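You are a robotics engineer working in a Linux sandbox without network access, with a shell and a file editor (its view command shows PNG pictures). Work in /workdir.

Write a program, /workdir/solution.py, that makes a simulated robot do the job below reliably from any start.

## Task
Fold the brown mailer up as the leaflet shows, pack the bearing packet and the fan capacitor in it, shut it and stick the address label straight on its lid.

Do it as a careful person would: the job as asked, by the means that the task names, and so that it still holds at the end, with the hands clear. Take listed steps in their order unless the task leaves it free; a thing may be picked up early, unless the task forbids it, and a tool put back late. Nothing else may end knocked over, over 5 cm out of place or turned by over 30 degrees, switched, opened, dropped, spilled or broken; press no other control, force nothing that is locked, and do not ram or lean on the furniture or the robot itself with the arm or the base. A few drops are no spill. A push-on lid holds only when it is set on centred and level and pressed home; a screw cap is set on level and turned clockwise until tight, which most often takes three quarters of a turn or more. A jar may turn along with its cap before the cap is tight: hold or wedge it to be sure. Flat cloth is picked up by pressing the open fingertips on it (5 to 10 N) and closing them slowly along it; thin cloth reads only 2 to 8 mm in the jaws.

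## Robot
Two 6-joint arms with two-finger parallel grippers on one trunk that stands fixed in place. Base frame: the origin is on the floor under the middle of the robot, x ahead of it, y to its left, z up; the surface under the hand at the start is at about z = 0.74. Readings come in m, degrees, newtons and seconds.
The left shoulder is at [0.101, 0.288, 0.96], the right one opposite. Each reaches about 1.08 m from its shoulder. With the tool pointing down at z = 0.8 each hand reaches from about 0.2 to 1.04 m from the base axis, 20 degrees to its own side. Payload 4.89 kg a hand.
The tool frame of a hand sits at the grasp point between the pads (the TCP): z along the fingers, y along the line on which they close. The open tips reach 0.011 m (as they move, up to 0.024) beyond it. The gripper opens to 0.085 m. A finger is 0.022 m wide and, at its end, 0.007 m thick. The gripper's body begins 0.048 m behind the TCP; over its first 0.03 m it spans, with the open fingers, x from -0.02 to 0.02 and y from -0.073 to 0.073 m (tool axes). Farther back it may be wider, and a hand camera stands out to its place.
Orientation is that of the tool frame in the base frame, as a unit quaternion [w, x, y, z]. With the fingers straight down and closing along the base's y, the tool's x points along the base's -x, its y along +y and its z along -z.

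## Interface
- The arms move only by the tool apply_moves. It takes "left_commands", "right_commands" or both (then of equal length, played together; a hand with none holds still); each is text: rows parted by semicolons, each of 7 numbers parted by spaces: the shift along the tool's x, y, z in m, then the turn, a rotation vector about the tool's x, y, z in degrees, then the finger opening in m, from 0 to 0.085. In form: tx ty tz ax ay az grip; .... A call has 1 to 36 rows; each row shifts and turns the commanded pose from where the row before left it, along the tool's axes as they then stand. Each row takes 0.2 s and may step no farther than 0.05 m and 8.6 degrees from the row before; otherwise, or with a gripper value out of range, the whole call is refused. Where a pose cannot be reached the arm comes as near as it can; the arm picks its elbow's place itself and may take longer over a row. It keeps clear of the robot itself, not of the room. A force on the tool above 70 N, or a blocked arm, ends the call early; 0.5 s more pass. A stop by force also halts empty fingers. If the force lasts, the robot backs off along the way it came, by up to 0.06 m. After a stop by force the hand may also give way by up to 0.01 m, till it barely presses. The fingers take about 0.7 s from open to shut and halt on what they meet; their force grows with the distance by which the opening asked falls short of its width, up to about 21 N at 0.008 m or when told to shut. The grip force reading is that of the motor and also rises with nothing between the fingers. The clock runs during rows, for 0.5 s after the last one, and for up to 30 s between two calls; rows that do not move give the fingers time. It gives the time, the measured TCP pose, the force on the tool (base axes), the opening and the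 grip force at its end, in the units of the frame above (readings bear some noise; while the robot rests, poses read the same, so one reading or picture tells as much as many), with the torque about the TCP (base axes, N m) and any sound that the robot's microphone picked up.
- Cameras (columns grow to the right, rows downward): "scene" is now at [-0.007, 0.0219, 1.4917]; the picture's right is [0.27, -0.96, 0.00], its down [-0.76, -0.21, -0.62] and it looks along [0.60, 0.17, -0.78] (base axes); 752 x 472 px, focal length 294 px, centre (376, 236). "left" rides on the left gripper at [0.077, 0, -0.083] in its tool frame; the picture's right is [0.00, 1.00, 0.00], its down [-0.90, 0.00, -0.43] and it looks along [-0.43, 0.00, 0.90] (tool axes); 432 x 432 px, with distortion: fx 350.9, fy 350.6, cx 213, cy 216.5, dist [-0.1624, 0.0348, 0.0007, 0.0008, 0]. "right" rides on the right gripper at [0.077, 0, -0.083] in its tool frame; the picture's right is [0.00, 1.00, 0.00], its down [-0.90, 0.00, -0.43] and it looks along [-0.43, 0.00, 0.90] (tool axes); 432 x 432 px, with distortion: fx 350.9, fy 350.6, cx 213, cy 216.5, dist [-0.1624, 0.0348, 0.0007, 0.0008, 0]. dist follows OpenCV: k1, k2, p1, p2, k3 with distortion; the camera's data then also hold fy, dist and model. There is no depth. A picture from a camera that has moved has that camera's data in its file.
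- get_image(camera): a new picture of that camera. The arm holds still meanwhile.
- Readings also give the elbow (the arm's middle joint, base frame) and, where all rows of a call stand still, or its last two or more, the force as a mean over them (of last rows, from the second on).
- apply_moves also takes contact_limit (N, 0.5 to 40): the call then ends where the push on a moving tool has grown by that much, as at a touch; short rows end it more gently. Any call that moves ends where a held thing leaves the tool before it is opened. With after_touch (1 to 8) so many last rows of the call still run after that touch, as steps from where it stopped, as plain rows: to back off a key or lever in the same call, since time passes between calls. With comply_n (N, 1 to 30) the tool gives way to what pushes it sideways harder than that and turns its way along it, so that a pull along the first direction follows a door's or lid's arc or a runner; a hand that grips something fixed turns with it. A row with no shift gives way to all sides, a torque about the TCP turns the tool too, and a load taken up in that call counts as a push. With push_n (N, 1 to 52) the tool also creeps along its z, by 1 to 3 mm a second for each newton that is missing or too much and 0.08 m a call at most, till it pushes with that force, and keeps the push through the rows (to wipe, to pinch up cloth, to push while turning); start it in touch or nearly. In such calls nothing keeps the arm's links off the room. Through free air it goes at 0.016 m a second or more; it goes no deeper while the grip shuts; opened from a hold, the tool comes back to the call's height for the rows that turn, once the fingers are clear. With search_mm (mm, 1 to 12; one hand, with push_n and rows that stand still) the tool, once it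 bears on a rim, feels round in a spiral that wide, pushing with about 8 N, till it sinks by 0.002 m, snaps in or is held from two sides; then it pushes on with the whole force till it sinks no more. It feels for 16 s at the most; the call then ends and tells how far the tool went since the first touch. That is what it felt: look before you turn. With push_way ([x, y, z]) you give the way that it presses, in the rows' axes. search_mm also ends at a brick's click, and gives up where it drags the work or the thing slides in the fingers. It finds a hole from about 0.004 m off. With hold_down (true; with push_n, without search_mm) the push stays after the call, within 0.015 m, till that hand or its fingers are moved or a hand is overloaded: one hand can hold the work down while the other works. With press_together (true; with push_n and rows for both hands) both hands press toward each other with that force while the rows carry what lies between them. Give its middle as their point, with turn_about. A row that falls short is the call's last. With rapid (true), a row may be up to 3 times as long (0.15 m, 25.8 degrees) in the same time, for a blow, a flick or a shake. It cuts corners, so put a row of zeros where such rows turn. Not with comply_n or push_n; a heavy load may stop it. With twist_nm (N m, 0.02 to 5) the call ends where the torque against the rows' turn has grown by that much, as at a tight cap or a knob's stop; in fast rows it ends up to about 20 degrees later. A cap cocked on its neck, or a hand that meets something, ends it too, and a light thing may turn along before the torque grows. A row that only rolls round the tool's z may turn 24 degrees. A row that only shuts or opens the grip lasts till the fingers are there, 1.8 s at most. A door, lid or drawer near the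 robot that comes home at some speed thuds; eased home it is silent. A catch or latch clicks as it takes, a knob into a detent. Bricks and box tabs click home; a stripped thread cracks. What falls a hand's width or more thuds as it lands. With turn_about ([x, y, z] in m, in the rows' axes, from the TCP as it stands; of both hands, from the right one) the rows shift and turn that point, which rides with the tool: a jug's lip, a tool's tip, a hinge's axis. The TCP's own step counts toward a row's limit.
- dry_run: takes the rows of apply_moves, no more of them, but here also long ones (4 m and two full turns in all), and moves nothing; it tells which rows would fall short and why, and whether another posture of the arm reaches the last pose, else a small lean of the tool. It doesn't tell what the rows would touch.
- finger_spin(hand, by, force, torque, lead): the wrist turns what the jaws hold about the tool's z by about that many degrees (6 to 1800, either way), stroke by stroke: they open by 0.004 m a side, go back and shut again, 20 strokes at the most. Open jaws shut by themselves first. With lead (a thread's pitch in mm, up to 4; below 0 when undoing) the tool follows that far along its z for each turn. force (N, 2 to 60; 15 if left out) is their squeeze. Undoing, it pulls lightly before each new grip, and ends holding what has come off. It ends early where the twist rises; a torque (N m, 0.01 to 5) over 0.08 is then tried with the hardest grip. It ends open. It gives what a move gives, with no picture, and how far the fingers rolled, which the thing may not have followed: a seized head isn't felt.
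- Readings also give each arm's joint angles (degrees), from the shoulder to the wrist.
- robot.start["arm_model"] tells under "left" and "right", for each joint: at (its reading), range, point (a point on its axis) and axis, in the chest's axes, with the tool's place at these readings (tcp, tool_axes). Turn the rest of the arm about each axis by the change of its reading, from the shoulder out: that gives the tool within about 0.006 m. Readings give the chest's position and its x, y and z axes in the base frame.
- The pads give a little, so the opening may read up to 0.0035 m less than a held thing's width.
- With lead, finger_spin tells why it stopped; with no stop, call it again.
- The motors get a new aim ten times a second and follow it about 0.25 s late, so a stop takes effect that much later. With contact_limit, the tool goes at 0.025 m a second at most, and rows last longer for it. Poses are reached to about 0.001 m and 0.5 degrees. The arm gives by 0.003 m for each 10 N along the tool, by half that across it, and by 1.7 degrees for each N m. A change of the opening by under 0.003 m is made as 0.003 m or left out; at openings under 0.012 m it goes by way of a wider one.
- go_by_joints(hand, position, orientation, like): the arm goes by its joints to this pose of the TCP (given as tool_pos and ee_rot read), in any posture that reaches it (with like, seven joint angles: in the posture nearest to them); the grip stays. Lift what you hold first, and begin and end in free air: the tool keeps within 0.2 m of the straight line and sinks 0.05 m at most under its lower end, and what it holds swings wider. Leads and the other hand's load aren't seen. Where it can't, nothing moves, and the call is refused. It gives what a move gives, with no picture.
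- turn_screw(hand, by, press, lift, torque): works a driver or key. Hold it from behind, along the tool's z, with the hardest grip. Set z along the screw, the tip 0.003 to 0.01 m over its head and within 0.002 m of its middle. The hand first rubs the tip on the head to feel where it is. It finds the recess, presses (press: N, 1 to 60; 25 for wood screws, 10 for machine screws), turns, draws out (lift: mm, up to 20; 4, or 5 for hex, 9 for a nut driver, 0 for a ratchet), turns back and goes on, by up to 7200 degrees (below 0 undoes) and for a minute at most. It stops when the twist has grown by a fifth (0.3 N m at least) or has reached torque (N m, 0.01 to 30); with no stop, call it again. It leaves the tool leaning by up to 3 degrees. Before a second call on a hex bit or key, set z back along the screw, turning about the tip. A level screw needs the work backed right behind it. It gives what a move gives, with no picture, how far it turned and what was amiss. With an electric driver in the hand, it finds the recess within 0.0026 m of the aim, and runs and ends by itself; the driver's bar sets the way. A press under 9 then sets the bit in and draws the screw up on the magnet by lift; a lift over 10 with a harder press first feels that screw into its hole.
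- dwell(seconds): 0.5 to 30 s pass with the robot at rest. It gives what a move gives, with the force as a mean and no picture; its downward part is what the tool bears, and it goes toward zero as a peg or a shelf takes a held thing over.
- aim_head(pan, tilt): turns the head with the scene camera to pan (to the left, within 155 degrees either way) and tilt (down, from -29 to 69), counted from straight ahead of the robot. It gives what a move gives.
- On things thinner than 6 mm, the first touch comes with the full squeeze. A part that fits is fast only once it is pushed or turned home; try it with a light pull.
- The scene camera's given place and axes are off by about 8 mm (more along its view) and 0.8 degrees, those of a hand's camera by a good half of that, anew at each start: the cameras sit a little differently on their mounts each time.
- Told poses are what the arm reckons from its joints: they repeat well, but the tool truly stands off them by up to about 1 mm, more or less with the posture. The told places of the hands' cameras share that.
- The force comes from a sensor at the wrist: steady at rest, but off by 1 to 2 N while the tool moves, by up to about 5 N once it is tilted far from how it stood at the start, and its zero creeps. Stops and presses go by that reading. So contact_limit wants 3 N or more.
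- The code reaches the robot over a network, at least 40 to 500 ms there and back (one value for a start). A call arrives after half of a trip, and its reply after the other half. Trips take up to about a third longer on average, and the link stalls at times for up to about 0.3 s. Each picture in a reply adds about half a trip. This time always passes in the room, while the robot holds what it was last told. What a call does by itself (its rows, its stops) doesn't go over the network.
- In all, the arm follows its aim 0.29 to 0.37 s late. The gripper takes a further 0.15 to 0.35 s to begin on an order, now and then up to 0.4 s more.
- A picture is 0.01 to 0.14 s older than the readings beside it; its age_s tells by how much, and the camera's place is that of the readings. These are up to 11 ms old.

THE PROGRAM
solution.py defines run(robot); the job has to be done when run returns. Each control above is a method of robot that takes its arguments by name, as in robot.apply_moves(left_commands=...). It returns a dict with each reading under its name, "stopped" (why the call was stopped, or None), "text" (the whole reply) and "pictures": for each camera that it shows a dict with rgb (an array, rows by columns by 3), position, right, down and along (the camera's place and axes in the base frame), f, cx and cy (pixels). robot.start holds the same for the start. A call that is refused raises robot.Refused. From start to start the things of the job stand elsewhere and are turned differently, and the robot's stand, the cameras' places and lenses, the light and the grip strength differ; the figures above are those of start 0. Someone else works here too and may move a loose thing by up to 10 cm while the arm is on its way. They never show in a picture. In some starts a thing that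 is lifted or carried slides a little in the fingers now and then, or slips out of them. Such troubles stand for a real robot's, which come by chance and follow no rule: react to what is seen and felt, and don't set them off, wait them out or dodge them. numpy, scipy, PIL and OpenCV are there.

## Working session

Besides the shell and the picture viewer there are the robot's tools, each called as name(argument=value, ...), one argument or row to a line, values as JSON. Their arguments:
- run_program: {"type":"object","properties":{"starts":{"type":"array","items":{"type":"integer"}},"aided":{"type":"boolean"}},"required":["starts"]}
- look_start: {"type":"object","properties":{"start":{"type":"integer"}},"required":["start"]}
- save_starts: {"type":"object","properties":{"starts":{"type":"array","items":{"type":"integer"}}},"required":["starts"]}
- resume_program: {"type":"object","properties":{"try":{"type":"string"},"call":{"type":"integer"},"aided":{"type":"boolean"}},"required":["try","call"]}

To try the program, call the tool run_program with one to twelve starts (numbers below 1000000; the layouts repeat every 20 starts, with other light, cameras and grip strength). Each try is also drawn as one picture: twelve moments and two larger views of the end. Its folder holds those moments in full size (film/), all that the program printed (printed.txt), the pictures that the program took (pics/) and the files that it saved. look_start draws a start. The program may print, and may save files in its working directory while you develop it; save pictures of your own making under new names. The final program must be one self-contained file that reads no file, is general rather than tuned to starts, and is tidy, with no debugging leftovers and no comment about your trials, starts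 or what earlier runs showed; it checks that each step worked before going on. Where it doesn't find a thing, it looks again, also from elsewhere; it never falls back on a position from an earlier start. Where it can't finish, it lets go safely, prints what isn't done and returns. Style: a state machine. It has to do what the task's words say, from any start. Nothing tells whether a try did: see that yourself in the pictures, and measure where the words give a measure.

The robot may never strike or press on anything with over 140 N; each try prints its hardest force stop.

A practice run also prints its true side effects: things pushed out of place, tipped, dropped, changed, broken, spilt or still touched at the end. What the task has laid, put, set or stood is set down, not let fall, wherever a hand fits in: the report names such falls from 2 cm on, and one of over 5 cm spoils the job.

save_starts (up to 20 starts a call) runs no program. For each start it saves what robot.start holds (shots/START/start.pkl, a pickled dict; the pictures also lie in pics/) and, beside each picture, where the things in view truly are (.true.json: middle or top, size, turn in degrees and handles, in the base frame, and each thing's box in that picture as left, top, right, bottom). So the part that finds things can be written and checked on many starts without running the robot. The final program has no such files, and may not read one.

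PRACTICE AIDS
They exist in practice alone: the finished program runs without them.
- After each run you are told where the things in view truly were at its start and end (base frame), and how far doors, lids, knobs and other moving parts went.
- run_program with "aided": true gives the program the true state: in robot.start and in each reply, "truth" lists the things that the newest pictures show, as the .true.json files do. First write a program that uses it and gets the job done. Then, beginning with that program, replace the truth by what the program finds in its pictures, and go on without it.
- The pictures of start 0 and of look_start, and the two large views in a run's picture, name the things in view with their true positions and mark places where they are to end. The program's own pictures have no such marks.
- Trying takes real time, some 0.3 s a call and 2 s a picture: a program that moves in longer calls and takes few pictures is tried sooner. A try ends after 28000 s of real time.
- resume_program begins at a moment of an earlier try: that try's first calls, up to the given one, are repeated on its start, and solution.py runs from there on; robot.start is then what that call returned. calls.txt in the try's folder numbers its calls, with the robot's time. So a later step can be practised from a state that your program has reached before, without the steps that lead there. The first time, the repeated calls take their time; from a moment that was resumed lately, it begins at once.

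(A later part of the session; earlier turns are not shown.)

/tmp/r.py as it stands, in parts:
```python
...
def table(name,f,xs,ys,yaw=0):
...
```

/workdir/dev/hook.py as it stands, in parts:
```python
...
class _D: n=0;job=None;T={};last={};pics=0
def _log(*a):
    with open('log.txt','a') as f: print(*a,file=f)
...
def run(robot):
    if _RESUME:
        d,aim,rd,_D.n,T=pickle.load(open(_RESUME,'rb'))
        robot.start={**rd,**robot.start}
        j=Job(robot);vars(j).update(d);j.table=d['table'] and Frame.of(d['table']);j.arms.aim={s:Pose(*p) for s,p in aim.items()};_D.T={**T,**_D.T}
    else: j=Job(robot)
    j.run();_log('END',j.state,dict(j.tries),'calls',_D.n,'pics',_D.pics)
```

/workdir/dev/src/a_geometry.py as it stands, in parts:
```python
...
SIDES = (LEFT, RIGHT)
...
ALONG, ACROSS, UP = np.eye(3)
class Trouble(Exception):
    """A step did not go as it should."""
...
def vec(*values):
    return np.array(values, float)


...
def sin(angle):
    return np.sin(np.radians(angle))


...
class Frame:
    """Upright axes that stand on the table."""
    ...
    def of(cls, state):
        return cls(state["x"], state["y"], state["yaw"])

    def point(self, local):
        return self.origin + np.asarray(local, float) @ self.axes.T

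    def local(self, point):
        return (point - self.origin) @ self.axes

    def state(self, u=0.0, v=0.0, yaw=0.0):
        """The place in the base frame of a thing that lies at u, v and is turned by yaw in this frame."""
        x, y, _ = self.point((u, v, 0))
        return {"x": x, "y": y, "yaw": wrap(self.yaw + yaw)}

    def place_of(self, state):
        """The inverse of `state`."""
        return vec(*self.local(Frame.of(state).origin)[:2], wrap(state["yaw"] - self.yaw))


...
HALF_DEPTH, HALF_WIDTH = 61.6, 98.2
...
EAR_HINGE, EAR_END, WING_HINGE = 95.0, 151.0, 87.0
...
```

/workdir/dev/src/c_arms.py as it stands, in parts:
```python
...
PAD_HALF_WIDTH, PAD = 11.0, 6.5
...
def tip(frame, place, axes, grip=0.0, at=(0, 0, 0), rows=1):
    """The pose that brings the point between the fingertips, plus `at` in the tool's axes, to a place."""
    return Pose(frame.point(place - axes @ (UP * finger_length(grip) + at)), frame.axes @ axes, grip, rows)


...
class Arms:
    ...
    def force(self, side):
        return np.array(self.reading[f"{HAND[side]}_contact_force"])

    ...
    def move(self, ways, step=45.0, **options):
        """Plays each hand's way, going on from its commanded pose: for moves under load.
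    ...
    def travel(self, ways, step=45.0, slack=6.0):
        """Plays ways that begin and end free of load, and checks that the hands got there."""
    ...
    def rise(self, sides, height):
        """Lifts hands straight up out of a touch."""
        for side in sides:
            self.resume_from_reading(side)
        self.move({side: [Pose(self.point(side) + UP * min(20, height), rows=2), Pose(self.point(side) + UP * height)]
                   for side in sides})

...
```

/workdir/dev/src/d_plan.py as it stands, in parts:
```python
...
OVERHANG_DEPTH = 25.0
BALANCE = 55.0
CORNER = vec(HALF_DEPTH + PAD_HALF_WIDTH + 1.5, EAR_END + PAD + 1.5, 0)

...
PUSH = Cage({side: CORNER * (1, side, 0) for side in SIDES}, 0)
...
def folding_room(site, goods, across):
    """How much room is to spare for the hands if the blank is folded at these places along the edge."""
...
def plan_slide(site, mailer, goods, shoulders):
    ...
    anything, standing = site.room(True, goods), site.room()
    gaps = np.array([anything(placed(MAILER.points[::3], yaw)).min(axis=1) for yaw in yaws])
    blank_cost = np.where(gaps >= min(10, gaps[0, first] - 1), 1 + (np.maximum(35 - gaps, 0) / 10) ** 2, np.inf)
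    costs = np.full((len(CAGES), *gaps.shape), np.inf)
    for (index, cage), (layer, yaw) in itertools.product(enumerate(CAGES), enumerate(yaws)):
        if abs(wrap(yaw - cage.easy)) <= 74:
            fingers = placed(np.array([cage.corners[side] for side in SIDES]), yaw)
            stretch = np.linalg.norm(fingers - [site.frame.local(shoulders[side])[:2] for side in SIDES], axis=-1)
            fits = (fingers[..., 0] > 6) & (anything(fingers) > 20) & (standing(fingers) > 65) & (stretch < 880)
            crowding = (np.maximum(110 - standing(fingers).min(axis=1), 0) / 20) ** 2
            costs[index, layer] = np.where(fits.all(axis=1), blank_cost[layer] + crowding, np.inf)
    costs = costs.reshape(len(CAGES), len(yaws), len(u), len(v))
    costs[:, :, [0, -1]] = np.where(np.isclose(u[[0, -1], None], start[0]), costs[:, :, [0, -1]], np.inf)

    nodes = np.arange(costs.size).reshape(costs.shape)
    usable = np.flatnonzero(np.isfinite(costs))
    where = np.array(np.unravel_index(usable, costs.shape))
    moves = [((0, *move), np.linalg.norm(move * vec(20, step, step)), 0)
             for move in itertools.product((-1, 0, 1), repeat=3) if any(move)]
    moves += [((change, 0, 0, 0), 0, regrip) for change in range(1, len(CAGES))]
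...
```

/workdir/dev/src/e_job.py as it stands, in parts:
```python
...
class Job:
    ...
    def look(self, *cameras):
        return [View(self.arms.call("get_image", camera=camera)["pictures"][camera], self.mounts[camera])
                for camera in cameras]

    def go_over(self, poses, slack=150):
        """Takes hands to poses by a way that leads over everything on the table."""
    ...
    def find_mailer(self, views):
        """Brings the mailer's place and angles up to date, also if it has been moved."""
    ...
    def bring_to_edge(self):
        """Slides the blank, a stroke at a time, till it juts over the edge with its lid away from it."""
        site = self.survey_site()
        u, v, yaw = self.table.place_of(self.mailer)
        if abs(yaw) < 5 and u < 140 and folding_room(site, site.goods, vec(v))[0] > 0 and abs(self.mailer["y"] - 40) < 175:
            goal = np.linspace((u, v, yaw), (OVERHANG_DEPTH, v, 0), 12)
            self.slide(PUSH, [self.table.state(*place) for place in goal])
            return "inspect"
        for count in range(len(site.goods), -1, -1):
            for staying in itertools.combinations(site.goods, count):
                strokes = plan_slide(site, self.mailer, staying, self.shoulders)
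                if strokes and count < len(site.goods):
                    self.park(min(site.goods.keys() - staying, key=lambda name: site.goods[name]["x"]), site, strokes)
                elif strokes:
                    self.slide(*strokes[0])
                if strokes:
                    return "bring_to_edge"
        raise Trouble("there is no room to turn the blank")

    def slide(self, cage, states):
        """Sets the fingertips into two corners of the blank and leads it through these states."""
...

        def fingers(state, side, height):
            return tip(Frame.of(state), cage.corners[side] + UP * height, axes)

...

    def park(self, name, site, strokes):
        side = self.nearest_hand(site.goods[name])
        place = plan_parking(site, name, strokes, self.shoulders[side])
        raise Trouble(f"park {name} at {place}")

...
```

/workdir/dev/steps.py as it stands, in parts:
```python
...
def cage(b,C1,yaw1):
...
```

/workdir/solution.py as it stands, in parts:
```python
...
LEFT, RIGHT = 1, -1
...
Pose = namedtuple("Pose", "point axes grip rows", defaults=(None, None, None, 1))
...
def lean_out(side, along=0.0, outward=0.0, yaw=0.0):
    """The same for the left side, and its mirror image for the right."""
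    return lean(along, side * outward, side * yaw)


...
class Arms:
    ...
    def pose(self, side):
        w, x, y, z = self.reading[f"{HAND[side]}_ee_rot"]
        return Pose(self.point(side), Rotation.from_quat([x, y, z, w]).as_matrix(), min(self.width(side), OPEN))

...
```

```bash
cd /workdir; dev/l . 039 | head -60; ls runs/039_start4 | head -80
```

```text
== 039_start4
STATE survey call 0
#1 [3] stand_aside:810 l:479.5,520.0,289.7 F=-1,-1,0 w=85.0 r:480.1,-519.5,290.2 F=0,1,0 w=85.0 | mailer@741,93,1,-165,0 packet@665,408,9,-1,0 capacitor@781,328,9,121,0 feeder@850,-294,52,-127,0 label@806,-261,70,-127,0
#3 [8] survey:879 l:732.7,203.6,264.3 F=0,0,0 w=85.0 r:731.4,-146.6,262.9 F=0,0,0 w=85.0
#6 [12] survey:879 l:702.3,158.2,212.8 F=-1,0,-1 w=85.0 r:702.7,-102.5,212.9 F=0,-1,0 w=85.0
#9 [17] survey:879 l:696.5,150.1,340.3 F=0,0,-0 w=85.0 r:696.4,-93.7,340.4 F=-0,0,-0 w=85.0
STATE bring_to_edge call 11
#12 [22] stand_aside:810 l:-480.1,-136.1,288.0 F=0,-1,-0 w=85.0 r:521.8,-415.0,289.8 F=-0,-0,0 w=85.0
   SEEN agree=0.92 depth=187.1 y=94 yaw=-74.4 err -1.1,0.7,0.6 
#16 [29] slide:950 l:-73.1,158.4,51.4 F=1,-1,0 r:73.7,-158.3,50.1 F=-0,-0,1
   SEEN agree=0.59 depth=187.3 y=94 yaw=-74.2 err -1.0,0.9,0.8 
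#20 [32] slide:955 l:-74.3,159.6,8.2 F=0,-0,-0 r:74.3,-158.9,8.7 F=0,0,0
#21 [34] slide:961 l:-73.6,158.6,0.5 F=1,0,1 r:74.5,-158.5,-0.1 F=0,-1,1
#22 [35] slide:961 l:-73.7,158.5,0.4 F=0,0,0 r:74.5,-158.5,-0.1 F=0,-0,1
#23 [37] slide:961 l:-73.6,158.5,-0.4 F=-0,1,1 r:74.5,-158.6,-0.1 F=1,-1,3
#24 [43] slide:968 l:-118.6,-104.4,0.1 F=-1,-0,0 r:228.7,-61.6,-0.2 F=1,-1,0 | mailer@675,18,1,-92,0
#25 [44] slide:970 l:-75.2,157.7,59.5 F=-0,-1,1 r:73.8,-159.1,58.8 F=-0,-0,0
STATE bring_to_edge call 25
#26 [48] stand_aside:810 l:-216.8,493.0,289.1 F=-1,-0,-0 w=85.0 r:-173.5,-545.2,291.4 F=0,0,0 w=85.0
   SEEN agree=0.92 depth=121.9 y=18 yaw=-2.0 err 0.0,0.3,-0.0 
#30 [54] slide:950 l:76.7,160.2,52.0 F=-1,0,1 r:73.0,-158.4,50.9 F=0,-0,1
   SEEN agree=0.71 depth=122.3 y=18 yaw=-1.9 err 0.4,0.1,0.1 
#34 [57] slide:955 l:73.9,158.1,7.4 F=-1,0,-0 r:74.1,-159.2,7.7 F=-0,0,0
#35 [59] slide:961 l:74.0,159.1,1.7 F=-0,-0,3 r:74.0,-158.2,1.0 F=-0,1,3
#36 [64] slide:968 l:-28.7,159.3,1.8 F=1,1,3 r:-15.4,-159.0,2.9 F=4,-0,6 | mailer@640,32,2,-102,0
#37 [66] slide:970 l:73.8,158.9,60.9 F=-0,1,-0 r:74.3,-158.3,59.4 F=-0,0,-0
STATE inspect call 37
#38 [70] view_mailer:814 l:15.0,168.4,313.7 F=-0,-0,0 w=84.7 r:14.9,-167.6,314.4 F=0,0,0 w=85.0
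   SEEN agree=0.78 depth=85.9 y=32 yaw=-11.5 err -1.0,-0.0,0.5 
STATE bring_to_edge call 41
#42 [77] stand_aside:810 l:-253.7,446.7,291.5 F=-0,-1,-0 w=84.7 r:-44.8,-572.7,291.5 F=0,1,0 w=85.0
   SEEN agree=0.95 depth=86.6 y=31 yaw=-11.7 err -0.4,-0.5,0.3 
TROUBLE bring_to_edge there is no room to turn the blank
#46 [83] loosen:775 l:-256.0,446.2,291.4 F=-0,-1,0 w=84.7 r:-43.5,-572.2,291.5 F=0,0,0 w=85.0
#47 [84] loosen:776 l:-256.0,446.1,321.4 F=-1,1,0 w=84.7 r:-43.8,-572.8,320.8 F=-0,0,0 w=85.0
#48 [86] stand_aside:810 l:-255.6,445.6,290.1 F=-0,-1,1 w=84.7 r:-43.9,-572.5,290.3 F=-0,-0,1 w=85.0
STATE inspect call 48
#49 [90] view_mailer:814 l:15.5,169.1,312.1 F=-1,0,0 w=84.7 r:14.4,-169.0,313.9 F=0,-0,0 w=85.0
   SEEN agree=0.79 depth=86.2 y=32 yaw=-11.5 err -0.8,-0.2,0.5 
STATE bring_to_edge call 52
#53 [96] stand_aside:810 l:-253.8,446.6,289.6 F=-0,-1,-1 w=84.7 r:-44.9,-572.2,289.0 F=0,0,0 w=85.0
   SEEN agree=0.94 depth=86.6 y=31 yaw=-11.7 err -0.3,-0.6,0.3 
TROUBLE bring_to_edge there is no room to turn the blank
#57 [102] loosen:775 l:-255.9,445.9,289.6 F=-0,-1,-0 w=84.7 r:-43.4,-572.1,289.0 F=0,0,0 w=85.0
#58 [104] loosen:776 l:-256.4,445.8,319.8 F=-0,0,0 w=84.7 r:-43.2,-572.4,319.2 F=-0,0,-0 w=85.0
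#59 [106] stand_aside:810 l:-255.0,446.1,289.9 F=-1,-1,-0 w=84.7 r:-43.9,-572.5,290.1 F=-0,0,0 w=85.0
STATE inspect call 59
#60 [110] view_mailer:814 l:14.6,169.2,313.4 F=-0,-0,1 w=84.7 r:13.8,-169.0,313.0 F=0,0,0 w=85.0
   SEEN agree=0.81 depth=86.0 y=32 yaw=-11.6 err -1.0,-0.4,0.4 
STATE bring_to_edge call 63
#64 [116] stand_aside:810 l:-253.1,447.9,290.7 F=-1,-0,-0 w=84.7 r:-45.6,-571.7,291.9 F=0,1,0 w=85.0
   SEEN agree=0.94 depth=86.6 y=31 yaw=-11.7 err -0.3,-0.5,0.3 
TROUBLE bring_to_edge there is no room to turn the blank
#68 [122] loosen:775 l:-254.9,447.2,290.8 F=-1,-0,0 w=84.7 r:-44.7,-571.8,291.9 F=0,0,0 w=85.0
#69 [124] loosen:776 l:-255.7,446.7,320.3 F=-0,-0,-0 w=84.7 r:-44.7,-572.7,322.0 F=-1,-0,-0 w=85.0
#70 [125] stand_aside:810 l:-255.3,445.6,290.6 F=-1,-0,0 w=84.7 r:-43.4,-571.7,290.1 F=0,0,1 w=85.0
STATE inspect call 70
#71 [129] view_mailer:814 l:15.3,169.1,311.5 F=-0,-0,0 w=84.7 r:15.5,-169.3,312.7 F=-0,0,0 w=85.0
   SEEN agree=0.81 depth=86.0 y=32 yaw=-11.6 err -1.0,-0.2,0.4 
STATE bring_to_edge call 74
calls.txt
film
film.png
log.txt
p0002.pkl
p0002.png
p0004.pkl
p0004.png
p0005.pkl
p0005.png
p0007.pkl
p0007.png
p0008.pkl
p0008.png
p0010.pkl
p0010.png
p0011.pkl
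p0011.png
p0013.pkl
p0013.png
p0014.pkl
p0014.png
p0015.pkl
p0015.png
p0017.pkl
p0017.png
p0018.pkl
p0018.png
p0019.pkl
p0019.png
p0027.pkl
p0027.png
p0028.pkl
p0028.png
p0029.pkl
p0029.png
p0031.pkl
p0031.png
p0032.pkl
p0032.png
p0033.pkl
p0033.png
p0039.pkl
p0039.png
p0040.pkl
p0040.png
p0041.pkl
p0041.png
p0043.pkl
p0043.png
p0044.pkl
p0044.png
p0045.pkl
p0045.png
p0050.pkl
p0050.png
p0051.pkl
p0051.png
p0052.pkl
p0052.png
p0054.pkl
p0054.png
p0055.pkl
p0055.png
p0056.pkl
p0056.png
p0061.pkl
p0061.png
p0062.pkl
p0062.png
p0063.pkl
p0063.png
p0065.pkl
p0065.png
p0066.pkl
p0066.png
p0067.pkl
p0067.png
p0072.pkl
p0072.png
```

```bash
cd /workdir; python3 - <<'E'
import re
p='dev/src/e_job.py';s=open(p).read()
old=s[s.index("        if abs(yaw) < 5 and u < 140"):s.index("        for count in range(len(site.goods), -1, -1):")]
new='''        pushable = abs(yaw) < 15 and CORNER[1] * abs(sin(yaw)) - 4 < u - OVERHANG_DEPTH < 115
        if pushable and folding_room(site, site.goods, vec(v))[0] > 0 and abs(self.mailer["y"] - 40) < 175:
            goal = np.linspace((u, v, yaw), (OVERHANG_DEPTH - PLAY, v, 0), 12)
            self.slide(PUSH, [self.table.state(*place) for place in goal])
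            return "inspect"
'''
s=s.replace(old,new)
old=s[s.index("        def fingers(state, side, height):"):s.index("    def park(self")]
new='''        def fingers(state, side, height, gap=0.0, rows=1):
            corner = cage.corners[side]
            return tip(Frame.of(state), corner + gap * np.sign(corner) + height * UP, axes, rows=rows)

        self.go_over({side: fingers(self.mailer, side, 50, 4) for side in SIDES}, slack=6)
        before = self.frame
        self.find_mailer(self.look("scene", "left", "right"))
        if np.abs(before.place_of(self.mailer)).max() > 12:
            raise Trouble("the blank has been moved")
        arms.travel({side: [fingers(self.mailer, side, 8, 4, 3)] for side in SIDES})
        free = {side: arms.force(side)[2] for side in SIDES}
        heights = dict.fromkeys(SIDES, 1.0)
        feeling = [side for side in SIDES if self.table.local(arms.point(side))[0] > 0]
        for _ in range(5):
            arms.move({side: [fingers(self.mailer, side, heights[side], 4, 3)] for side in SIDES})
            feeling = [side for side in feeling if arms.force(side)[2] - free[side] < 1]
            if not feeling:
                break
            for side in feeling:
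                heights[side] -= 0.7
        arms.move({side: [fingers(state, side, heights[side], rows=2) for state in states] for side in SIDES})
        self.mailer.update(states[-1])
        arms.rise(SIDES, 60)

'''
s=s.replace(old,new)
open(p,'w').write(s)
p='dev/src/d_plan.py';s=open(p).read()
s=s.replace('''CORNER = vec(HALF_DEPTH + PAD_HALF_WIDTH + 1.5, EAR_END + PAD + 1.5, 0)''','''PLAY = 1.5
CORNER = vec(HALF_DEPTH + PAD_HALF_WIDTH + PLAY, EAR_END + PAD + PLAY, 0)''')
s=s.replace('''            fits = (fingers[..., 0] > 6) & (anything(fingers) > 20) & (standing(fingers) > 65) & (stretch < 880)
            crowding = (np.maximum(110 - standing(fingers).min(axis=1), 0) / 20) ** 2
            costs[index, layer] = np.where(fits.all(axis=1), blank_cost[layer] + crowding, np.inf)
''','''            fits = (anything(fingers) > 20) & (standing(fingers) > 65) & (stretch < 880)
            crowding = (np.maximum(110 - standing(fingers).min(axis=1), 0) / 20) ** 2
            overhang = 20 * np.maximum(6 - fingers[..., 0].min(axis=1), 0)
            costs[index, layer] = np.where(fits.all(axis=1), blank_cost[layer] + crowding + overhang, np.inf)
''')
open(p,'w').write(s)
E
dev/mk
```

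```text
(no output)
```

run_program(
  starts=[4],
  aided=true,
)

```text
start 4: the program ran to its end; ended at 857 s after 378 calls; force stops 0; side effects: none; picture: runs/040_start4/film.png
truly, at the start (base frame, m): brown mailer middle [0.741, 0.093, 0.741], turned -165.0 degrees; bearing packet middle [0.665, 0.408, 0.749], turned -1.0 degrees; brown mailer inside top [0.742, 0.089, 0.743], turned -165.0 degrees; fan capacitor middle [0.781, 0.328, 0.749], turned 121.0 degrees; address label middle [0.806, -0.261, 0.81], turned -127.0 degrees; brown mailer right lid wing middle [0.683, -0.115, 0.741], turned to 0.0 degrees (shut 90.0, open 0.0); brown mailer right back ear middle [0.647, -0.028, 0.741], turned to 0.0 degrees (shut 90.0, open 0.0); brown mailer right inner wall middle [0.548, 0.041, 0.741], turned to -0.0 degrees (shut 90.0, open 0.0); brown mailer right wall top middle [0.581, 0.05, 0.741], turned to 0.0 degrees (shut 90.0, open 0.0); brown mailer lid middle [0.789, -0.085, 0.741], turned to -0.0 degrees (shut 90.0, open 0.0); brown mailer right outer wall middle [0.615, 0.059, 0.741], turned to -0.0 degrees (shut 90.0, open 0.0); brown mailer tuck flap middle [0.812, -0.17, 0.741], turned to -0.0 degrees (shut 90.0, open 0.0); brown mailer back wall middle [0.765, 0.003, 0.741], turned to -0.0 degrees (shut 90.0, open 0.0); label feeder middle [0.85, -0.294, 0.792], turned -127.0 degrees; brown mailer right front ear middle [0.598, 0.149, 0.741], turned to -0.0 degrees (shut 90.0, open 0.0); brown mailer left lid wing middle [0.896, -0.057, 0.741], turned to 0.0 degrees (shut 90.0, open 0.0)
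truly, at the end (base frame, m): brown mailer middle [0.585, 0.011, 0.741], turned -90.0 degrees; bearing packet middle [0.665, 0.408, 0.749], turned -1.0 degrees; brown mailer inside top [0.589, 0.011, 0.743], turned -90.0 degrees; fan capacitor middle [0.781, 0.328, 0.749], turned 121.0 degrees; address label middle [0.806, -0.261, 0.81], turned -127.0 degrees
truly, parts that move: brown mailer right lid wing turns from 90 (shut) to 0 (open) degrees: 0 at the start, 0 to 0.1 on the way, 0 at the end; brown mailer right back ear turns from 90 (shut) to 0 (open) degrees: 0 at the start, -29.1 to 145.7 on the way, 84.4 at the end; brown mailer right inner wall turns from 90 (shut) to 0 (open) degrees: -0 at the start, -0 to -0 on the way, -0 at the end; brown mailer right wall top turns from 90 (shut) to 0 (open) degrees: 0 at the start, 0 to 1.7 on the way, 0.9 at the end; brown mailer lid turns from 90 (shut) to 0 (open) degrees: -0 at the start, -0 to 6.5 on the way, 0.7 at the end; brown mailer right outer wall turns from 90 (shut) to 0 (open) degrees: -0 at the start, -0.2 to 1 on the way, 0 at the end; brown mailer tuck flap turns from 90 (shut) to 0 (open) degrees: -0 at the start, -0 to -0 on the way, 0 at the end; brown mailer back wall turns from 90 (shut) to 0 (open) degrees: -0 at the start, -0.5 to 148.4 on the way, 88.7 at the end
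bring_to_edge: there is no room to turn the blank
bring_to_edge: there is no room to turn the blank
bring_to_edge: there is no room to turn the blank
bring_to_edge: there is no room to turn the blank
bring_to_edge: there is no room to turn the blank
bring_to_edge: there is no room to turn the blank
Gave up at 'fold_side_wall'. Not done: folding, packing the bearing packet, packing the fan capacitor, shutting, labelling.
```

```bash
cd /workdir; dev/l 'STATE|SEEN|TROUBLE|END|STOP|HEARD|SHORT' | cut -c1-200 | head -90
```

```text
== 040_start4
STATE survey call 0
STATE bring_to_edge call 11
   SEEN agree=0.92 depth=187.0 y=94 yaw=-74.4 err -1.2,0.9,0.6 
   SEEN agree=0.58 depth=187.2 y=94 yaw=-74.2 err -1.1,0.9,0.8 
STATE bring_to_edge call 27
   SEEN agree=0.94 depth=122.6 y=18 yaw=-2.7 err -0.3,-0.3,0.3 
TROUBLE bring_to_edge there is no room to turn the blank
STATE inspect call 34
   SEEN agree=0.84 depth=122.1 y=18 yaw=-2.5 err -0.8,-0.4,0.5 
STATE bring_to_edge call 38
   SEEN agree=0.94 depth=122.5 y=18 yaw=-2.7 err -0.4,-0.4,0.3 
TROUBLE bring_to_edge there is no room to turn the blank
STATE inspect call 45
   SEEN agree=0.81 depth=122.0 y=18 yaw=-2.5 err -0.8,-0.2,0.5 
STATE bring_to_edge call 49
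   SEEN agree=0.94 depth=122.6 y=18 yaw=-2.7 err -0.3,-0.4,0.3 
TROUBLE bring_to_edge there is no room to turn the blank
STATE inspect call 56
   SEEN agree=0.82 depth=122.1 y=18 yaw=-2.5 err -0.8,-0.2,0.5 
STATE bring_to_edge call 60
   SEEN agree=0.93 depth=122.5 y=18 yaw=-2.7 err -0.3,-0.4,0.3 
TROUBLE bring_to_edge there is no room to turn the blank
STATE inspect call 67
   SEEN agree=0.83 depth=122.2 y=18 yaw=-2.5 err -0.7,-0.3,0.5 
STATE bring_to_edge call 71
   SEEN agree=0.93 depth=122.6 y=18 yaw=-2.7 err -0.3,-0.3,0.3 
TROUBLE bring_to_edge there is no room to turn the blank
STATE inspect call 78
   SEEN agree=0.81 depth=122.2 y=18 yaw=-2.5 err -0.6,-0.2,0.5 
STATE bring_to_edge call 82
   SEEN agree=0.94 depth=122.5 y=18 yaw=-2.7 err -0.3,-0.3,0.3 
TROUBLE bring_to_edge there is no room to turn the blank
STATE inspect call 89
   SEEN agree=0.81 depth=122.1 y=18 yaw=-2.5 err -0.7,-0.3,0.5 
STATE bring_to_edge call 93
   SEEN agree=0.92 depth=122.5 y=18 yaw=-2.7 err -0.4,-0.4,0.3 
   SEEN agree=0.74 depth=122.8 y=18 yaw=-2.6 err -0.0,-0.5,0.4 
STATE inspect call 109
   SEEN agree=0.79 depth=22.4 y=16 yaw=0.8 err -0.4,0.2,0.8 
STATE fold_back_wall call 113
   SEEN agree=0.63 depth=19.8 y=14 yaw=0.9 err -0.0,-0.7,0.9 eLB=0/-13 wL=0/8 eRB=0/-13
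STATE fold_front_wall call 138
   SEEN agree=0.57 depth=21.9 y=15 yaw=1.3 err 0.1,-0.5,0.3 eLF=0/-13 eLB=0/-13 wL=0/8 eRF=0/-13 eRB=0/-13
STATE fold_ears call 154
   SEEN agree=0.65 depth=22.6 y=15 yaw=1.4 err -0.3,-0.4,0.4 B=87/84 lid=-4/1 wL=0/8 eRF=0/-13 eRB=0/-13
STATE fold_ears call 175
   SEEN agree=0.72 depth=23.1 y=15 yaw=1.4 err 0.2,-0.5,0.4 B=86/83 lid=-3/1 wL=0/8
STATE fold_side_wall call 196
#207 [482] fold_side_wall:1139 l:0.6,78.5,40.9 F=0,-1,2 w=45.5 r:2.4,-30.3,5.0 F=-5,-2,30 STOP stopped in row 4 (left hand): the held thing left the tool; the comman | Lt=92 Li=29
#209 [485] fold_side_wall:1139 l:0.1,82.5,33.9 F=1,-0,1 w=35.7 r:2.3,-30.1,4.9 F=-5,-2,30 STOP stopped in row 4 (left hand): the held thing left the tool; the comman | Lt=96 Li=41
#213 [492] fold_side_wall:1139 l:0.2,88.2,24.0 F=-1,1,-1 w=23.4 r:2.4,-30.2,4.9 F=-5,-2,30 STOP stopped in row 4 (left hand): the held thing left the tool; the comman | Li=60
   SEEN agree=0.71 depth=24.6 y=14 yaw=1.3 err -0.3,-0.4,0.3 lid=-2/1 Lt=90/77 Li=87/102 eLF=84/90 eLB=84/90 wL=0/8
STATE fold_side_wall call 228
#238 [549] fold_side_wall:1139 l:-0.3,76.0,46.9 F=-1,2,1 w=50.4 r:2.5,-30.1,5.1 F=-4,-2,29 HEARD click, click | B=88 F=88
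   SEEN agree=0.71 depth=25.8 y=12 yaw=1.3 err -0.0,-1.5,0.3 Lt=90/83 Li=87/96 eLF=84/90 eLB=84/90 wL=0/8
STATE fold_side_wall call 258
   SEEN agree=0.70 depth=27.4 y=12 yaw=1.2 err -0.4,-1.0,0.2 Lt=90/84 Li=87/95 eLF=84/90 eLB=83/90 wL=0/7
STATE fold_side_wall call 287
   SEEN agree=0.73 depth=28.8 y=11 yaw=1.1 err 0.0,-0.8,1.1 Lt=90/85 Li=87/94 eLF=84/90 eLB=83/90 wL=0/7
STATE fold_side_wall call 316
   SEEN agree=0.72 depth=30.0 y=11 yaw=0.9 err -0.9,-1.3,0.9 Lt=90/85 Li=87/94 eLF=84/90 eLB=84/90 wL=0/7
STATE fold_side_wall call 345
   SEEN agree=0.72 depth=32.2 y=10 yaw=0.7 err 0.3,-0.8,0.7 Lt=90/86 Li=87/94 eLF=84/90 eLB=84/90 wL=0/7
END fold_side_wall {'survey': 1, 'bring_to_edge': 8, 'inspect': 7, 'fold_back_wall': 1, 'fold_front_wall': 1, 'fold_ears': 2, 'fold_side_wall': 7} calls 378 pics 88
```

```bash
cd /workdir; awk '/STATE fold_side_wall call 196/,/STATE fold_side_wall call 258/' runs/040_start4/log.txt | grep -v ' pic ' | cut -c1-210
```

```text
STATE fold_side_wall call 196
#197 [454] fold_side_wall:1129 l:-50.5,250.9,140.9 F=0,0,2 r:-15.2,-69.9,169.8 F=-0,-0,1
#198 [456] hold:987 r:2.1,-29.4,17.7 F=0,-0,1
#199 [458] hold:988 r:1.7,-30.7,5.5 F=-1,0,3
#200 [460] hold:989 r:1.8,-30.6,4.9 F=-6,-2,30
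#201 [463] fold_side_wall:1132 l:-51.9,224.2,-29.5 F=1,1,1 r:1.8,-30.5,4.9 F=-6,-2,30
#202 [468] fold_side_wall:1133 l:0.2,117.4,109.6 F=0,1,2 r:2.0,-30.5,4.9 F=-6,-2,30 | eLF=88 Lo=80 Lt=5 Li=4 eLB=88
#203 [470] fold_side_wall:1134 l:0.3,137.6,95.5 F=1,2,2 w=59.8 r:2.1,-30.5,4.9 F=-6,-2,30 | Lo=83
#204 [475] fold_side_wall:1135 l:0.7,80.8,63.1 F=-1,1,3 w=59.8 r:2.3,-30.3,5.0 F=-5,-2,30 | eLF=90 Lo=90 Lt=68 Li=16 eLB=90
#205 [478] fold_side_wall:1136 l:0.7,73.9,53.8 F=-1,-0,2 w=55.3 r:2.3,-30.3,5.0 F=-5,-2,29 | Lt=77 Li=20
#206 [479] fold_side_wall:1139 l:0.4,76.1,46.5 F=1,-0,3 w=50.4 r:2.4,-30.3,5.0 F=-5,-2,30 | Lt=87 Li=23
#207 [482] fold_side_wall:1139 l:0.6,78.5,40.9 F=0,-1,2 w=45.5 r:2.4,-30.3,5.0 F=-5,-2,30 STOP stopped in row 4 (left hand): the held thing left the tool; the comman | Lt=92 Li=29
#208 [483] fold_side_wall:1139 l:0.1,78.9,39.6 F=0,0,3 w=45.5 r:2.3,-30.2,4.9 F=-5,-2,29 | B=85 F=85
#209 [485] fold_side_wall:1139 l:0.1,82.5,33.9 F=1,-0,1 w=35.7 r:2.3,-30.1,4.9 F=-5,-2,30 STOP stopped in row 4 (left hand): the held thing left the tool; the comman | Lt=96 Li=41
#210 [486] fold_side_wall:1139 l:0.1,82.6,33.8 F=-0,0,4 w=35.7 r:2.3,-30.1,4.9 F=-5,-2,30
#211 [488] fold_side_wall:1139 l:0.1,87.0,31.7 F=-2,2,5 w=26.2 r:2.3,-30.2,4.9 F=-5,-2,30 | Lt=98 Li=52
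#212 [490] fold_side_wall:1139 l:-0.1,88.1,30.1 F=-0,1,3 w=24.1 r:2.4,-30.2,4.9 F=-4,-1,29 | Li=57
#213 [492] fold_side_wall:1139 l:0.2,88.2,24.0 F=-1,1,-1 w=23.4 r:2.4,-30.2,4.9 F=-5,-2,30 STOP stopped in row 4 (left hand): the held thing left the tool; the comman | Li=60
#214 [494] fold_side_wall:1139 l:0.2,88.3,24.0 F=-1,1,3 w=23.4 r:2.5,-30.2,4.9 F=-4,-2,30
#215 [496] fold_side_wall:1139 l:0.2,86.6,17.1 F=0,-0,1 w=27.6 r:2.5,-30.2,4.9 F=-4,-2,30
#216 [498] press_tabs_home:1155 l:0.2,95.1,18.4 F=-2,17,6 w=9.5 r:2.6,-30.3,4.8 F=-4,-2,29 | Lt=70 Li=110
#217 [499] press_tabs_home:1160 l:0.2,95.1,18.3 F=-3,15,15 w=9.1 r:2.6,-30.5,4.8 F=-4,-3,29
#218 [501] press_tabs_home:1160 l:0.3,94.9,18.3 F=-4,13,16 w=9.1 r:2.7,-30.6,4.9 F=-4,-3,30
#219 [502] press_tabs_home:1160 l:0.4,94.8,18.3 F=-5,11,24 w=9.1 r:2.7,-30.7,4.9 F=-3,-3,30 | mailer@578,14,1,-89,0
#220 [504] press_tabs_home:1160 l:0.5,94.8,18.2 F=-7,9,33 w=9.1 r:2.8,-30.8,4.9 F=-2,-3,28
#221 [506] press_tabs_home:1160 l:0.6,94.7,18.1 F=-7,7,38 w=9.1 r:2.8,-30.8,4.9 F=-3,-5,30
#222 [507] press_tabs_home:1160 l:0.8,94.7,17.9 F=-13,9,50 w=9.1 r:3.3,-31.0,5.1 F=-2,-5,30 | Lt=73 Li=107
#223 [510] fold_side_wall:1144 l:0.3,93.6,18.1 F=-0,1,-0 w=30.1 r:3.4,-30.9,5.0 F=-4,-5,32 | Lt=77 Li=102
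#224 [512] fold_side_wall:1145 l:1.4,93.5,148.1 F=-0,1,-0 w=30.1 r:1.7,-30.6,121.2 F=0,0,0
#225 [517] view_mailer:816 l:16.5,168.9,313.7 F=-0,1,-0 w=85.0 r:14.9,-169.4,313.8 F=-1,0,1 w=85.0
   SEEN agree=0.71 depth=24.6 y=14 yaw=1.3 err -0.3,-0.4,0.3 lid=-2/1 Lt=90/77 Li=87/102 eLF=84/90 eLB=84/90 wL=0/8
STATE fold_side_wall call 228
#229 [523] fold_side_wall:1129 l:-52.6,251.2,140.8 F=1,1,2 r:-14.6,-70.2,170.1 F=-0,-0,1
#230 [525] hold:987 r:2.1,-30.4,17.4 F=-0,0,1
#231 [527] hold:988 r:1.9,-30.2,5.8 F=-0,-0,2
#232 [529] hold:989 r:1.9,-30.3,5.1 F=-6,-3,30
#233 [533] fold_side_wall:1132 l:-52.4,223.2,-28.9 F=1,2,1 r:2.1,-30.3,5.1 F=-6,-2,30
#234 [538] fold_side_wall:1133 l:0.4,116.8,110.1 F=1,-0,2 r:2.2,-30.2,5.1 F=-6,-2,30
#235 [540] fold_side_wall:1134 l:0.2,137.9,95.5 F=0,0,2 w=59.8 r:2.3,-30.2,5.1 F=-6,-2,30
#236 [545] fold_side_wall:1135 l:0.3,80.5,62.8 F=-1,0,1 w=59.8 r:2.4,-30.1,5.1 F=-5,-2,30
#237 [548] fold_side_wall:1136 l:-0.1,73.8,53.6 F=1,1,0 w=55.3 r:2.5,-30.1,5.1 F=-5,-2,30 | Lt=80 Li=100
#238 [549] fold_side_wall:1139 l:-0.3,76.0,46.9 F=-1,2,1 w=50.4 r:2.5,-30.1,5.1 F=-4,-2,29 HEARD click, click | B=88 F=88
#239 [551] fold_side_wall:1139 l:-0.3,78.9,39.1 F=0,1,1 w=44.4 r:2.5,-30.0,5.1 F=-4,-2,30
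#240 [553] fold_side_wall:1139 l:0.0,82.8,33.4 F=0,2,1 w=36.4 r:2.8,-30.1,5.0 F=-5,-2,30
#241 [555] fold_side_wall:1139 l:-0.4,86.8,30.0 F=-1,3,1 w=28.0 r:2.8,-30.1,5.0 F=-4,-2,30
#242 [557] fold_side_wall:1139 l:-0.2,88.7,28.9 F=-2,1,1 w=24.1 r:2.8,-30.1,5.0 F=-4,-2,30
#243 [559] fold_side_wall:1139 l:-0.2,89.2,21.5 F=-0,2,2 w=24.1 r:2.9,-30.1,5.0 F=-4,-2,30 | Lt=81 Li=98
#244 [560] fold_side_wall:1139 l:-0.3,87.3,15.7 F=-0,3,1 w=27.3 r:2.9,-30.1,5.0 F=-4,-2,30
#245 [562] press_tabs_home:1155 l:-0.1,95.8,15.1 F=-0,20,2 w=9.5 r:3.0,-30.3,5.0 F=-4,-3,29
#246 [564] press_tabs_home:1160 l:-0.2,95.7,15.1 F=-3,17,11 w=9.5 r:3.0,-30.5,5.0 F=-3,-3,28
#247 [565] press_tabs_home:1160 l:-0.2,95.6,15.0 F=-4,15,18 w=9.5 r:3.0,-30.7,5.0 F=-3,-3,29
#248 [567] press_tabs_home:1160 l:-0.2,95.4,15.0 F=-4,11,20 w=9.5 r:3.1,-30.7,4.9 F=-3,-4,29
#249 [569] press_tabs_home:1160 l:-0.0,95.3,15.0 F=-9,11,31 w=9.5 r:3.1,-30.7,4.9 F=-2,-4,28
#250 [570] press_tabs_home:1160 l:-0.0,95.3,14.9 F=-6,8,32 w=9.5 r:3.2,-30.8,4.9 F=-2,-4,29
#251 [572] press_tabs_home:1160 l:0.1,95.3,14.9 F=-7,8,39 w=9.5 r:3.2,-30.9,4.9 F=-2,-5,30
#252 [574] press_tabs_home:1160 l:0.3,95.3,14.8 F=-10,6,46 w=9.5 r:3.3,-30.9,4.9 F=-2,-5,30
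#253 [576] fold_side_wall:1144 l:-0.1,94.0,13.9 F=-1,-0,0 w=30.1 r:3.3,-30.8,4.9 F=-4,-5,32 | Lt=83 Li=96
#254 [578] fold_side_wall:1145 l:1.1,94.1,143.7 F=-1,-0,-1 w=30.1 r:1.9,-29.9,121.3 F=-0,0,0
#255 [583] view_mailer:816 l:16.1,169.3,313.7 F=-1,0,0 w=85.0 r:15.9,-168.7,314.8 F=-0,1,0 w=85.0
   SEEN agree=0.71 depth=25.8 y=12 yaw=1.3 err -0.0,-1.5,0.3 Lt=90/83 Li=87/96 eLF=84/90 eLB=84/90 wL=0/8
STATE fold_side_wall call 258
```

```bash
cd /workdir; grep -E "pinch|down|ease|g0.0" runs/028_start0/log.txt | cut -c1-220 | head -60
```

```text
[239] g0.05 z43 (lF=-5,4,29) r:-0.0,-78.7,67.6 e=-0.0,-0.0,0.2 F=-2.8,1.3,2.1 w=50.3 | F=84 B=84 lid=1 Ro=90 Rt=90 Ri=20 eLF=82 eRF=90 eLB=84 eRB=90 @[0.432, 0.049, 0.741] -91.0 t0
[240] g0.044 z38 (lF=-6,4,31) r:0.2,-80.5,62.5 e=0.2,-0.4,0.9 F=-0.6,-0.2,2.5 w=44.9 | F=85 B=85 lid=1 Ro=90 Rt=93 Ri=30 eLF=82 eRF=90 eLB=84 eRB=90 @[0.432, 0.049, 0.741] -91.0 t0
[242] g0.036 z33 (lF=-5,4,30) r:-0.0,-83.5,56.8 e=-0.0,-1.0,0.7 F=-1.9,0.9,3.2 w=36.0 STOP left | F=85 B=85 lid=1 Ro=90 Rt=96 Ri=43 eLF=82 eRF=90 eLB=84 eRB=90 @[0.432, 0.049, 0.741] -91.0 t0
[244] g0.028 z30 (lF=-5,4,31) r:0.1,-85.5,55.5 e=0.1,1.0,1.6 F=1.0,2.1,0.7 w=28.9 STOP left | F=86 B=86 lid=1 Ro=90 Rt=98 Ri=50 eLF=82 eRF=90 eLB=84 eRB=90 @[0.432, 0.049, 0.741] -91.0 t0
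[246] g0.024 z29 (lF=-5,4,30) r:-0.3,-88.4,53.8 e=-0.3,0.1,0.7 F=1.5,1.9,0.4 w=23.1 STOP left | F=86 B=86 lid=1 Ro=90 Rt=98 Ri=59 eLF=82 eRF=90 eLB=84 eRB=90 @[0.432, 0.049, 0.741] -91.0 t0
[248] g0.024 z22 (lF=-5,4,30) r:0.4,-88.2,46.9 e=0.4,0.3,0.8 F=-1.2,0.8,2.9 w=23.5 | F=86 B=86 lid=1 Ro=90 Rt=98 Ri=62 eLF=82 eRF=90 eLB=84 eRB=90 @[0.432, 0.049, 0.741] -91.0 t0
[249] g0.027 z16 (lF=-5,3,31) r:0.1,-86.7,40.4 e=0.1,0.3,0.5 F=-0.3,1.5,1.3 w=27.9 | F=86 B=86 lid=1 Ro=89 Rt=98 Ri=60 eLF=82 eRF=90 eLB=84 eRB=90 @[0.432, 0.049, 0.741] -91.0 t0
[251] pinch (lF=-4,4,31) r:0.3,-89.4,40.6 e=0.3,-0.4,-0.3 F=-0.8,-1.7,0.4 w=22.1 | F=86 B=86 lid=1 Ro=89 Rt=88 Ri=77 eLF=82 eRF=89 eLB=84 eRB=89 @[0.432, 0.049, 0.741] -91.0 t0
[253] pinch (lF=-4,4,31) r:0.2,-92.4,41.6 e=0.2,-0.9,-0.3 F=-0.2,-3.0,0.7 w=15.6 | F=86 B=86 lid=1 Ro=89 Rt=73 Ri=99 eLF=82 eRF=90 eLB=84 eRB=90 @[0.432, 0.049, 0.741] -91.0 t0
[254] pinch (lF=-5,4,31) r:0.3,-95.0,42.2 e=0.3,-1.0,-0.7 F=-1.3,-4.9,0.6 w=9.2 | F=86 B=86 lid=1 Ro=90 Rt=71 Ri=109 eLF=82 eRF=90 eLB=84 eRB=90 @[0.432, 0.049, 0.741] -91.0 t0
[256] down (lF=-4,3,29) r:0.3,-95.1,42.2 e=0.3,-0.5,2.3 F=-3.6,-5.4,10.2 w=9.2
[257] down (lF=-4,4,30) r:0.4,-95.2,42.2 e=0.4,0.1,5.3 F=-1.7,-1.8,13.6 w=9.2
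[258] down (lF=-4,3,30) r:0.4,-95.2,41.8 e=0.4,0.5,7.9 F=-4.1,-3.2,21.7 w=9.2 | F=86 B=86 lid=1 Ro=90 Rt=74 Ri=107 eLF=82 eRF=90 eLB=84 eRB=90 @[0.432, 0.049, 0.741] -91.0 t0
[260] down (lF=-3,4,30) r:0.4,-95.2,41.0 e=0.4,0.9,10.1 F=-5.8,-1.3,26.8 w=9.2 heard=click, click | F=87 B=87 lid=1 Ro=90 Rt=81 Ri=100 eLF=82 eRF=90 eLB=84 eRB=90 @[0.432, 0.049, 0.741] -91.0 t0
[261] down (lF=-3,4,30) r:0.7,-95.1,38.8 e=0.7,1.3,10.9 F=-4.3,-1.0,27.6 w=9.2 | F=88 B=88 lid=1 Ro=90 Rt=82 Ri=98 eLF=82 eRF=90 eLB=84 eRB=90 @[0.432, 0.049, 0.741] -91.0 t0
[262] down (lF=-3,3,30) r:1.2,-95.2,35.9 e=1.2,1.5,11.0 F=-3.2,-0.6,27.8 w=9.2 | F=88 B=88 lid=1 Ro=90 Rt=83 Ri=97 eLF=82 eRF=90 eLB=84 eRB=90 @[0.433, 0.049, 0.741] -91.0 t0
[264] down (lF=-3,4,30) r:1.6,-95.1,33.0 e=1.6,1.8,11.1 F=-3.5,-0.7,28.9 w=9.2 | F=88 B=88 lid=1 Ro=90 Rt=84 Ri=96 eLF=82 eRF=90 eLB=84 eRB=90 @[0.433, 0.049, 0.741] -91.0 t0
[265] down (lF=-3,3,30) r:1.9,-95.4,30.3 e=1.9,1.7,11.4 F=-0.5,1.3,28.6 w=9.2 | F=88 B=88 lid=1 Ro=90 Rt=85 Ri=95 eLF=82 eRF=90 eLB=84 eRB=90 @[0.433, 0.049, 0.741] -91.0 t0
[266] ease (lF=-3,3,30) r:1.9,-95.3,30.3 e=-0.0,0.1,1.0 F=-3.2,-0.4,5.8 w=9.2 | F=88 B=88 lid=1 Ro=90 Rt=86 Ri=95 eLF=82 eRF=90 eLB=84 eRB=90 @[0.433, 0.049, 0.741] -91.0 t0
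[300] g0.05 z43 l:0.4,79.2,67.0 e=0.4,0.5,-0.4 F=0.4,0.5,2.0 w=50.7 (rF=-6,-4,30) | F=88 B=88 Lo=90 Lt=99 Li=10 Ro=90 Rt=86 Ri=94 eLF=90 eRF=90 eLB=90 eRB=90 wL=8 @[0.434, 0.049, 0.741] -91.0 t0
[302] g0.044 z38 l:0.2,80.9,61.7 e=0.2,0.8,0.1 F=-0.8,-0.5,3.0 w=43.9 (rF=-6,-3,29) | F=88 B=88 Lo=90 Lt=99 Li=24 Ro=90 Rt=86 Ri=94 eLF=90 eRF=90 eLB=90 eRB=90 wL=8 @[0.434, 0.049, 0.741] -91.0 t0
[303] g0.036 z33 l:0.4,83.3,55.6 e=0.4,0.8,-0.5 F=-0.2,-0.9,3.4 w=36.4 (rF=-5,-3,29) STOP left | F=88 B=88 Lo=90 Lt=99 Li=40 Ro=90 Rt=86 Ri=94 eLF=90 eRF=90 eLB=90 eRB=90 wL=8 @[0.434, 0.049, 0.741] -91.0 t0
[305] g0.028 z30 l:0.3,86.1,54.9 e=0.3,-0.4,1.0 F=-0.3,-1.1,2.4 w=28.6 (rF=-6,-3,30) STOP left | F=88 B=88 Lo=90 Lt=98 Li=51 Ro=90 Rt=86 Ri=94 eLF=90 eRF=90 eLB=90 eRB=90 wL=8 @[0.434, 0.049, 0.741] -90.0 t0
[307] g0.024 z29 l:0.4,87.8,54.4 e=0.4,-0.7,1.3 F=1.1,-0.3,3.1 w=24.5 (rF=-5,-3,29) | F=88 B=88 Lo=90 Lt=99 Li=56 Ro=90 Rt=86 Ri=94 eLF=90 eRF=90 eLB=90 eRB=90 wL=8 @[0.434, 0.049, 0.741] -90.0 t0
[308] g0.024 z22 l:-0.5,88.4,49.1 e=-0.5,-0.1,3.0 F=0.4,-1.5,2.7 w=24.1 (rF=-5,-3,30) STOP left | F=88 B=88 Lo=90 Lt=99 Li=60 Ro=90 Rt=86 Ri=94 eLF=90 eRF=90 eLB=90 eRB=90 wL=8 @[0.434, 0.049, 0.741] -90.0 t0
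[309] g0.027 z16 l:-0.4,86.8,40.2 e=-0.4,-0.2,0.3 F=-0.1,-0.5,2.3 w=27.2 (rF=-5,-3,29) | F=88 B=88 Lo=89 Lt=98 Li=60 Ro=90 Rt=86 Ri=94 eLF=90 eRF=90 eLB=90 eRB=90 wL=8 @[0.434, 0.049, 0.741] -90.0 t0
[311] pinch l:0.1,89.0,40.5 e=0.1,0.4,-0.4 F=-2.0,2.7,1.2 w=23.1 (rF=-5,-3,29) | F=88 B=88 Lo=89 Lt=91 Li=73 Ro=90 Rt=86 Ri=94 eLF=90 eRF=90 eLB=90 eRB=90 wL=8 @[0.434, 0.049, 0.741] -90.0 t0
[313] pinch l:-0.0,92.1,42.0 e=-0.0,1.1,0.1 F=0.2,3.9,0.9 w=17.3 (rF=-5,-3,29) | F=88 B=88 Lo=89 Lt=76 Li=96 Ro=90 Rt=86 Ri=94 eLF=90 eRF=90 eLB=90 eRB=90 wL=8 @[0.434, 0.049, 0.741] -90.0 t0
[316] pinch l:0.0,95.2,42.5 e=0.0,1.7,-0.4 F=0.7,5.6,0.2 w=9.2 (rF=-5,-3,29) | F=88 B=88 Lo=90 Lt=71 Li=110 Ro=90 Rt=86 Ri=94 eLF=90 eRF=90 eLB=90 eRB=90 wL=8 @[0.434, 0.049, 0.741] -90.0 t0
[317] down l:0.0,95.2,42.5 e=0.0,1.2,2.6 F=-4.9,6.6,12.6 w=9.2 (rF=-4,-3,28) | F=88 B=88 Lo=90 Lt=71 Li=109 Ro=90 Rt=86 Ri=94 eLF=90 eRF=90 eLB=90 eRB=90 wL=8 @[0.434, 0.049, 0.741] -90.0 t0
[319] down l:0.0,95.2,42.4 e=0.0,0.7,5.5 F=-3.9,3.7,16.4 w=9.5 (rF=-4,-3,29)
[320] down l:0.2,95.3,41.4 e=0.2,0.5,7.5 F=-5.6,4.9,23.5 w=9.5 (rF=-4,-3,28) | F=88 B=88 Lo=90 Lt=77 Li=104 Ro=90 Rt=86 Ri=94 eLF=90 eRF=90 eLB=90 eRB=90 wL=8 @[0.434, 0.049, 0.741] -90.0 t0
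[321] down l:0.4,95.3,41.0 e=0.4,0.1,10.1 F=-5.4,2.0,28.1 w=9.5 (rF=-3,-3,28) heard=click, click | F=89 B=89 Lo=90 Lt=81 Li=99 Ro=90 Rt=86 Ri=94 eLF=90 eRF=90 eLB=90 eRB=90 wL=8 @[0.434, 0.049, 0.741] -91.0 t0
[323] down l:1.0,95.2,37.9 e=1.0,-0.1,10.0 F=-5.6,3.0,28.5 w=9.5 (rF=-3,-3,28) | F=89 B=89 Lo=90 Lt=82 Li=99 Ro=90 Rt=86 Ri=94 eLF=90 eRF=90 eLB=90 eRB=90 wL=8 @[0.434, 0.049, 0.741] -91.0 t0
[324] down l:1.2,95.2,35.9 e=1.2,-0.3,11.0 F=-3.5,3.8,28.6 w=9.5 (rF=-3,-3,28) | F=89 B=89 Lo=90 Lt=82 Li=98 Ro=90 Rt=86 Ri=94 eLF=90 eRF=90 eLB=90 eRB=90 wL=8 @[0.434, 0.049, 0.741] -91.0 t0
[325] down l:1.7,95.2,33.0 e=1.7,-0.5,11.1 F=-3.3,0.8,28.9 w=9.5 (rF=-3,-3,28) | F=89 B=89 Lo=90 Lt=83 Li=97 Ro=90 Rt=86 Ri=94 eLF=90 eRF=90 eLB=90 eRB=90 wL=8 @[0.434, 0.049, 0.741] -91.0 t0
[327] down l:1.8,95.6,30.0 e=1.8,-0.1,11.1 F=-2.8,0.6,28.6 w=9.5 (rF=-3,-3,28) | F=89 B=89 Lo=90 Lt=84 Li=96 Ro=90 Rt=86 Ri=94 eLF=90 eRF=90 eLB=90 eRB=90 wL=8 @[0.435, 0.049, 0.741] -91.0 t0
[329] ease l:1.9,95.6,30.0 e=0.1,0.0,1.0 F=0.9,0.2,3.4 w=9.5 (rF=-4,-3,30)
```

```bash
cd /workdir; grep -A12 -E "^#(216|222) " runs/040_start4/texts.txt | grep -iE "gripper_force|grip" | head; grep -h -o "left_gripper_force[^,;]*" runs/028_start0/*.txt | sort | uniq -c | sort -k3 -n | tail -3
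cat > dev/mk <<'E'
#!/bin/bash
# mk [clean|resume-state-file [experiment.py]]: builds solution.py
cd /workdir; cat dev/src/*.py > solution.py
if [ "$1" != clean ]; then cat dev/hook.py >> solution.py; [ -n "$1" ] && echo "_RESUME='$(realpath $1)'" >> solution.py; [ -n "$2" ] && cat $2 >> solution.py; fi
python3 -m pyflakes solution.py 2>/dev/null | head; python3 -c "exec(open('/workdir/solution.py').read())"
E
python3 - <<'E'
p='/workdir/dev/hook.py';s=open(p).read()
s=s.replace("""    j.run();_log(""","""    if 'experiment' in globals():
        for s in SIDES: j.arms.aim[s]=j.arms.pose(s)
        _D.n=globals().get('CALL',_D.n)
        return experiment(j)
    j.run();_log(""")
open(p,'w').write(s)
E
cat > dev/x.py <<'E'
CALL=215
def experiment(j):
    arms,frame,side=j.arms,j.frame,LEFT
    def astride(grip, z, tilt=0, rows=4,v=100.5):
        return tip(frame, vec(0, side * v, z), lean_out(side, 0, tilt), grip, (0, side * grip / 2, 0), rows)
    for g,z in((20,18),(14,20),(10,21),(10,18),(10,14),(10,10)):
        arms.move({side:[astride(g,z,v=100)]})
    arms.move({side:[Pose(grip=30.,rows=4)]})
E
dev/mk runs/040_start4/state_0196_fold_side_wall.pk dev/x.py
```

```text
left_grip_width: 0.0095
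left_gripper_force: 42.2
left_grip_width: 0.0091
left_gripper_force: 42.3
      1 left_gripper_force: 21.1
      1 left_gripper_force: 21.2
      2 left_gripper_force: 21.3
```

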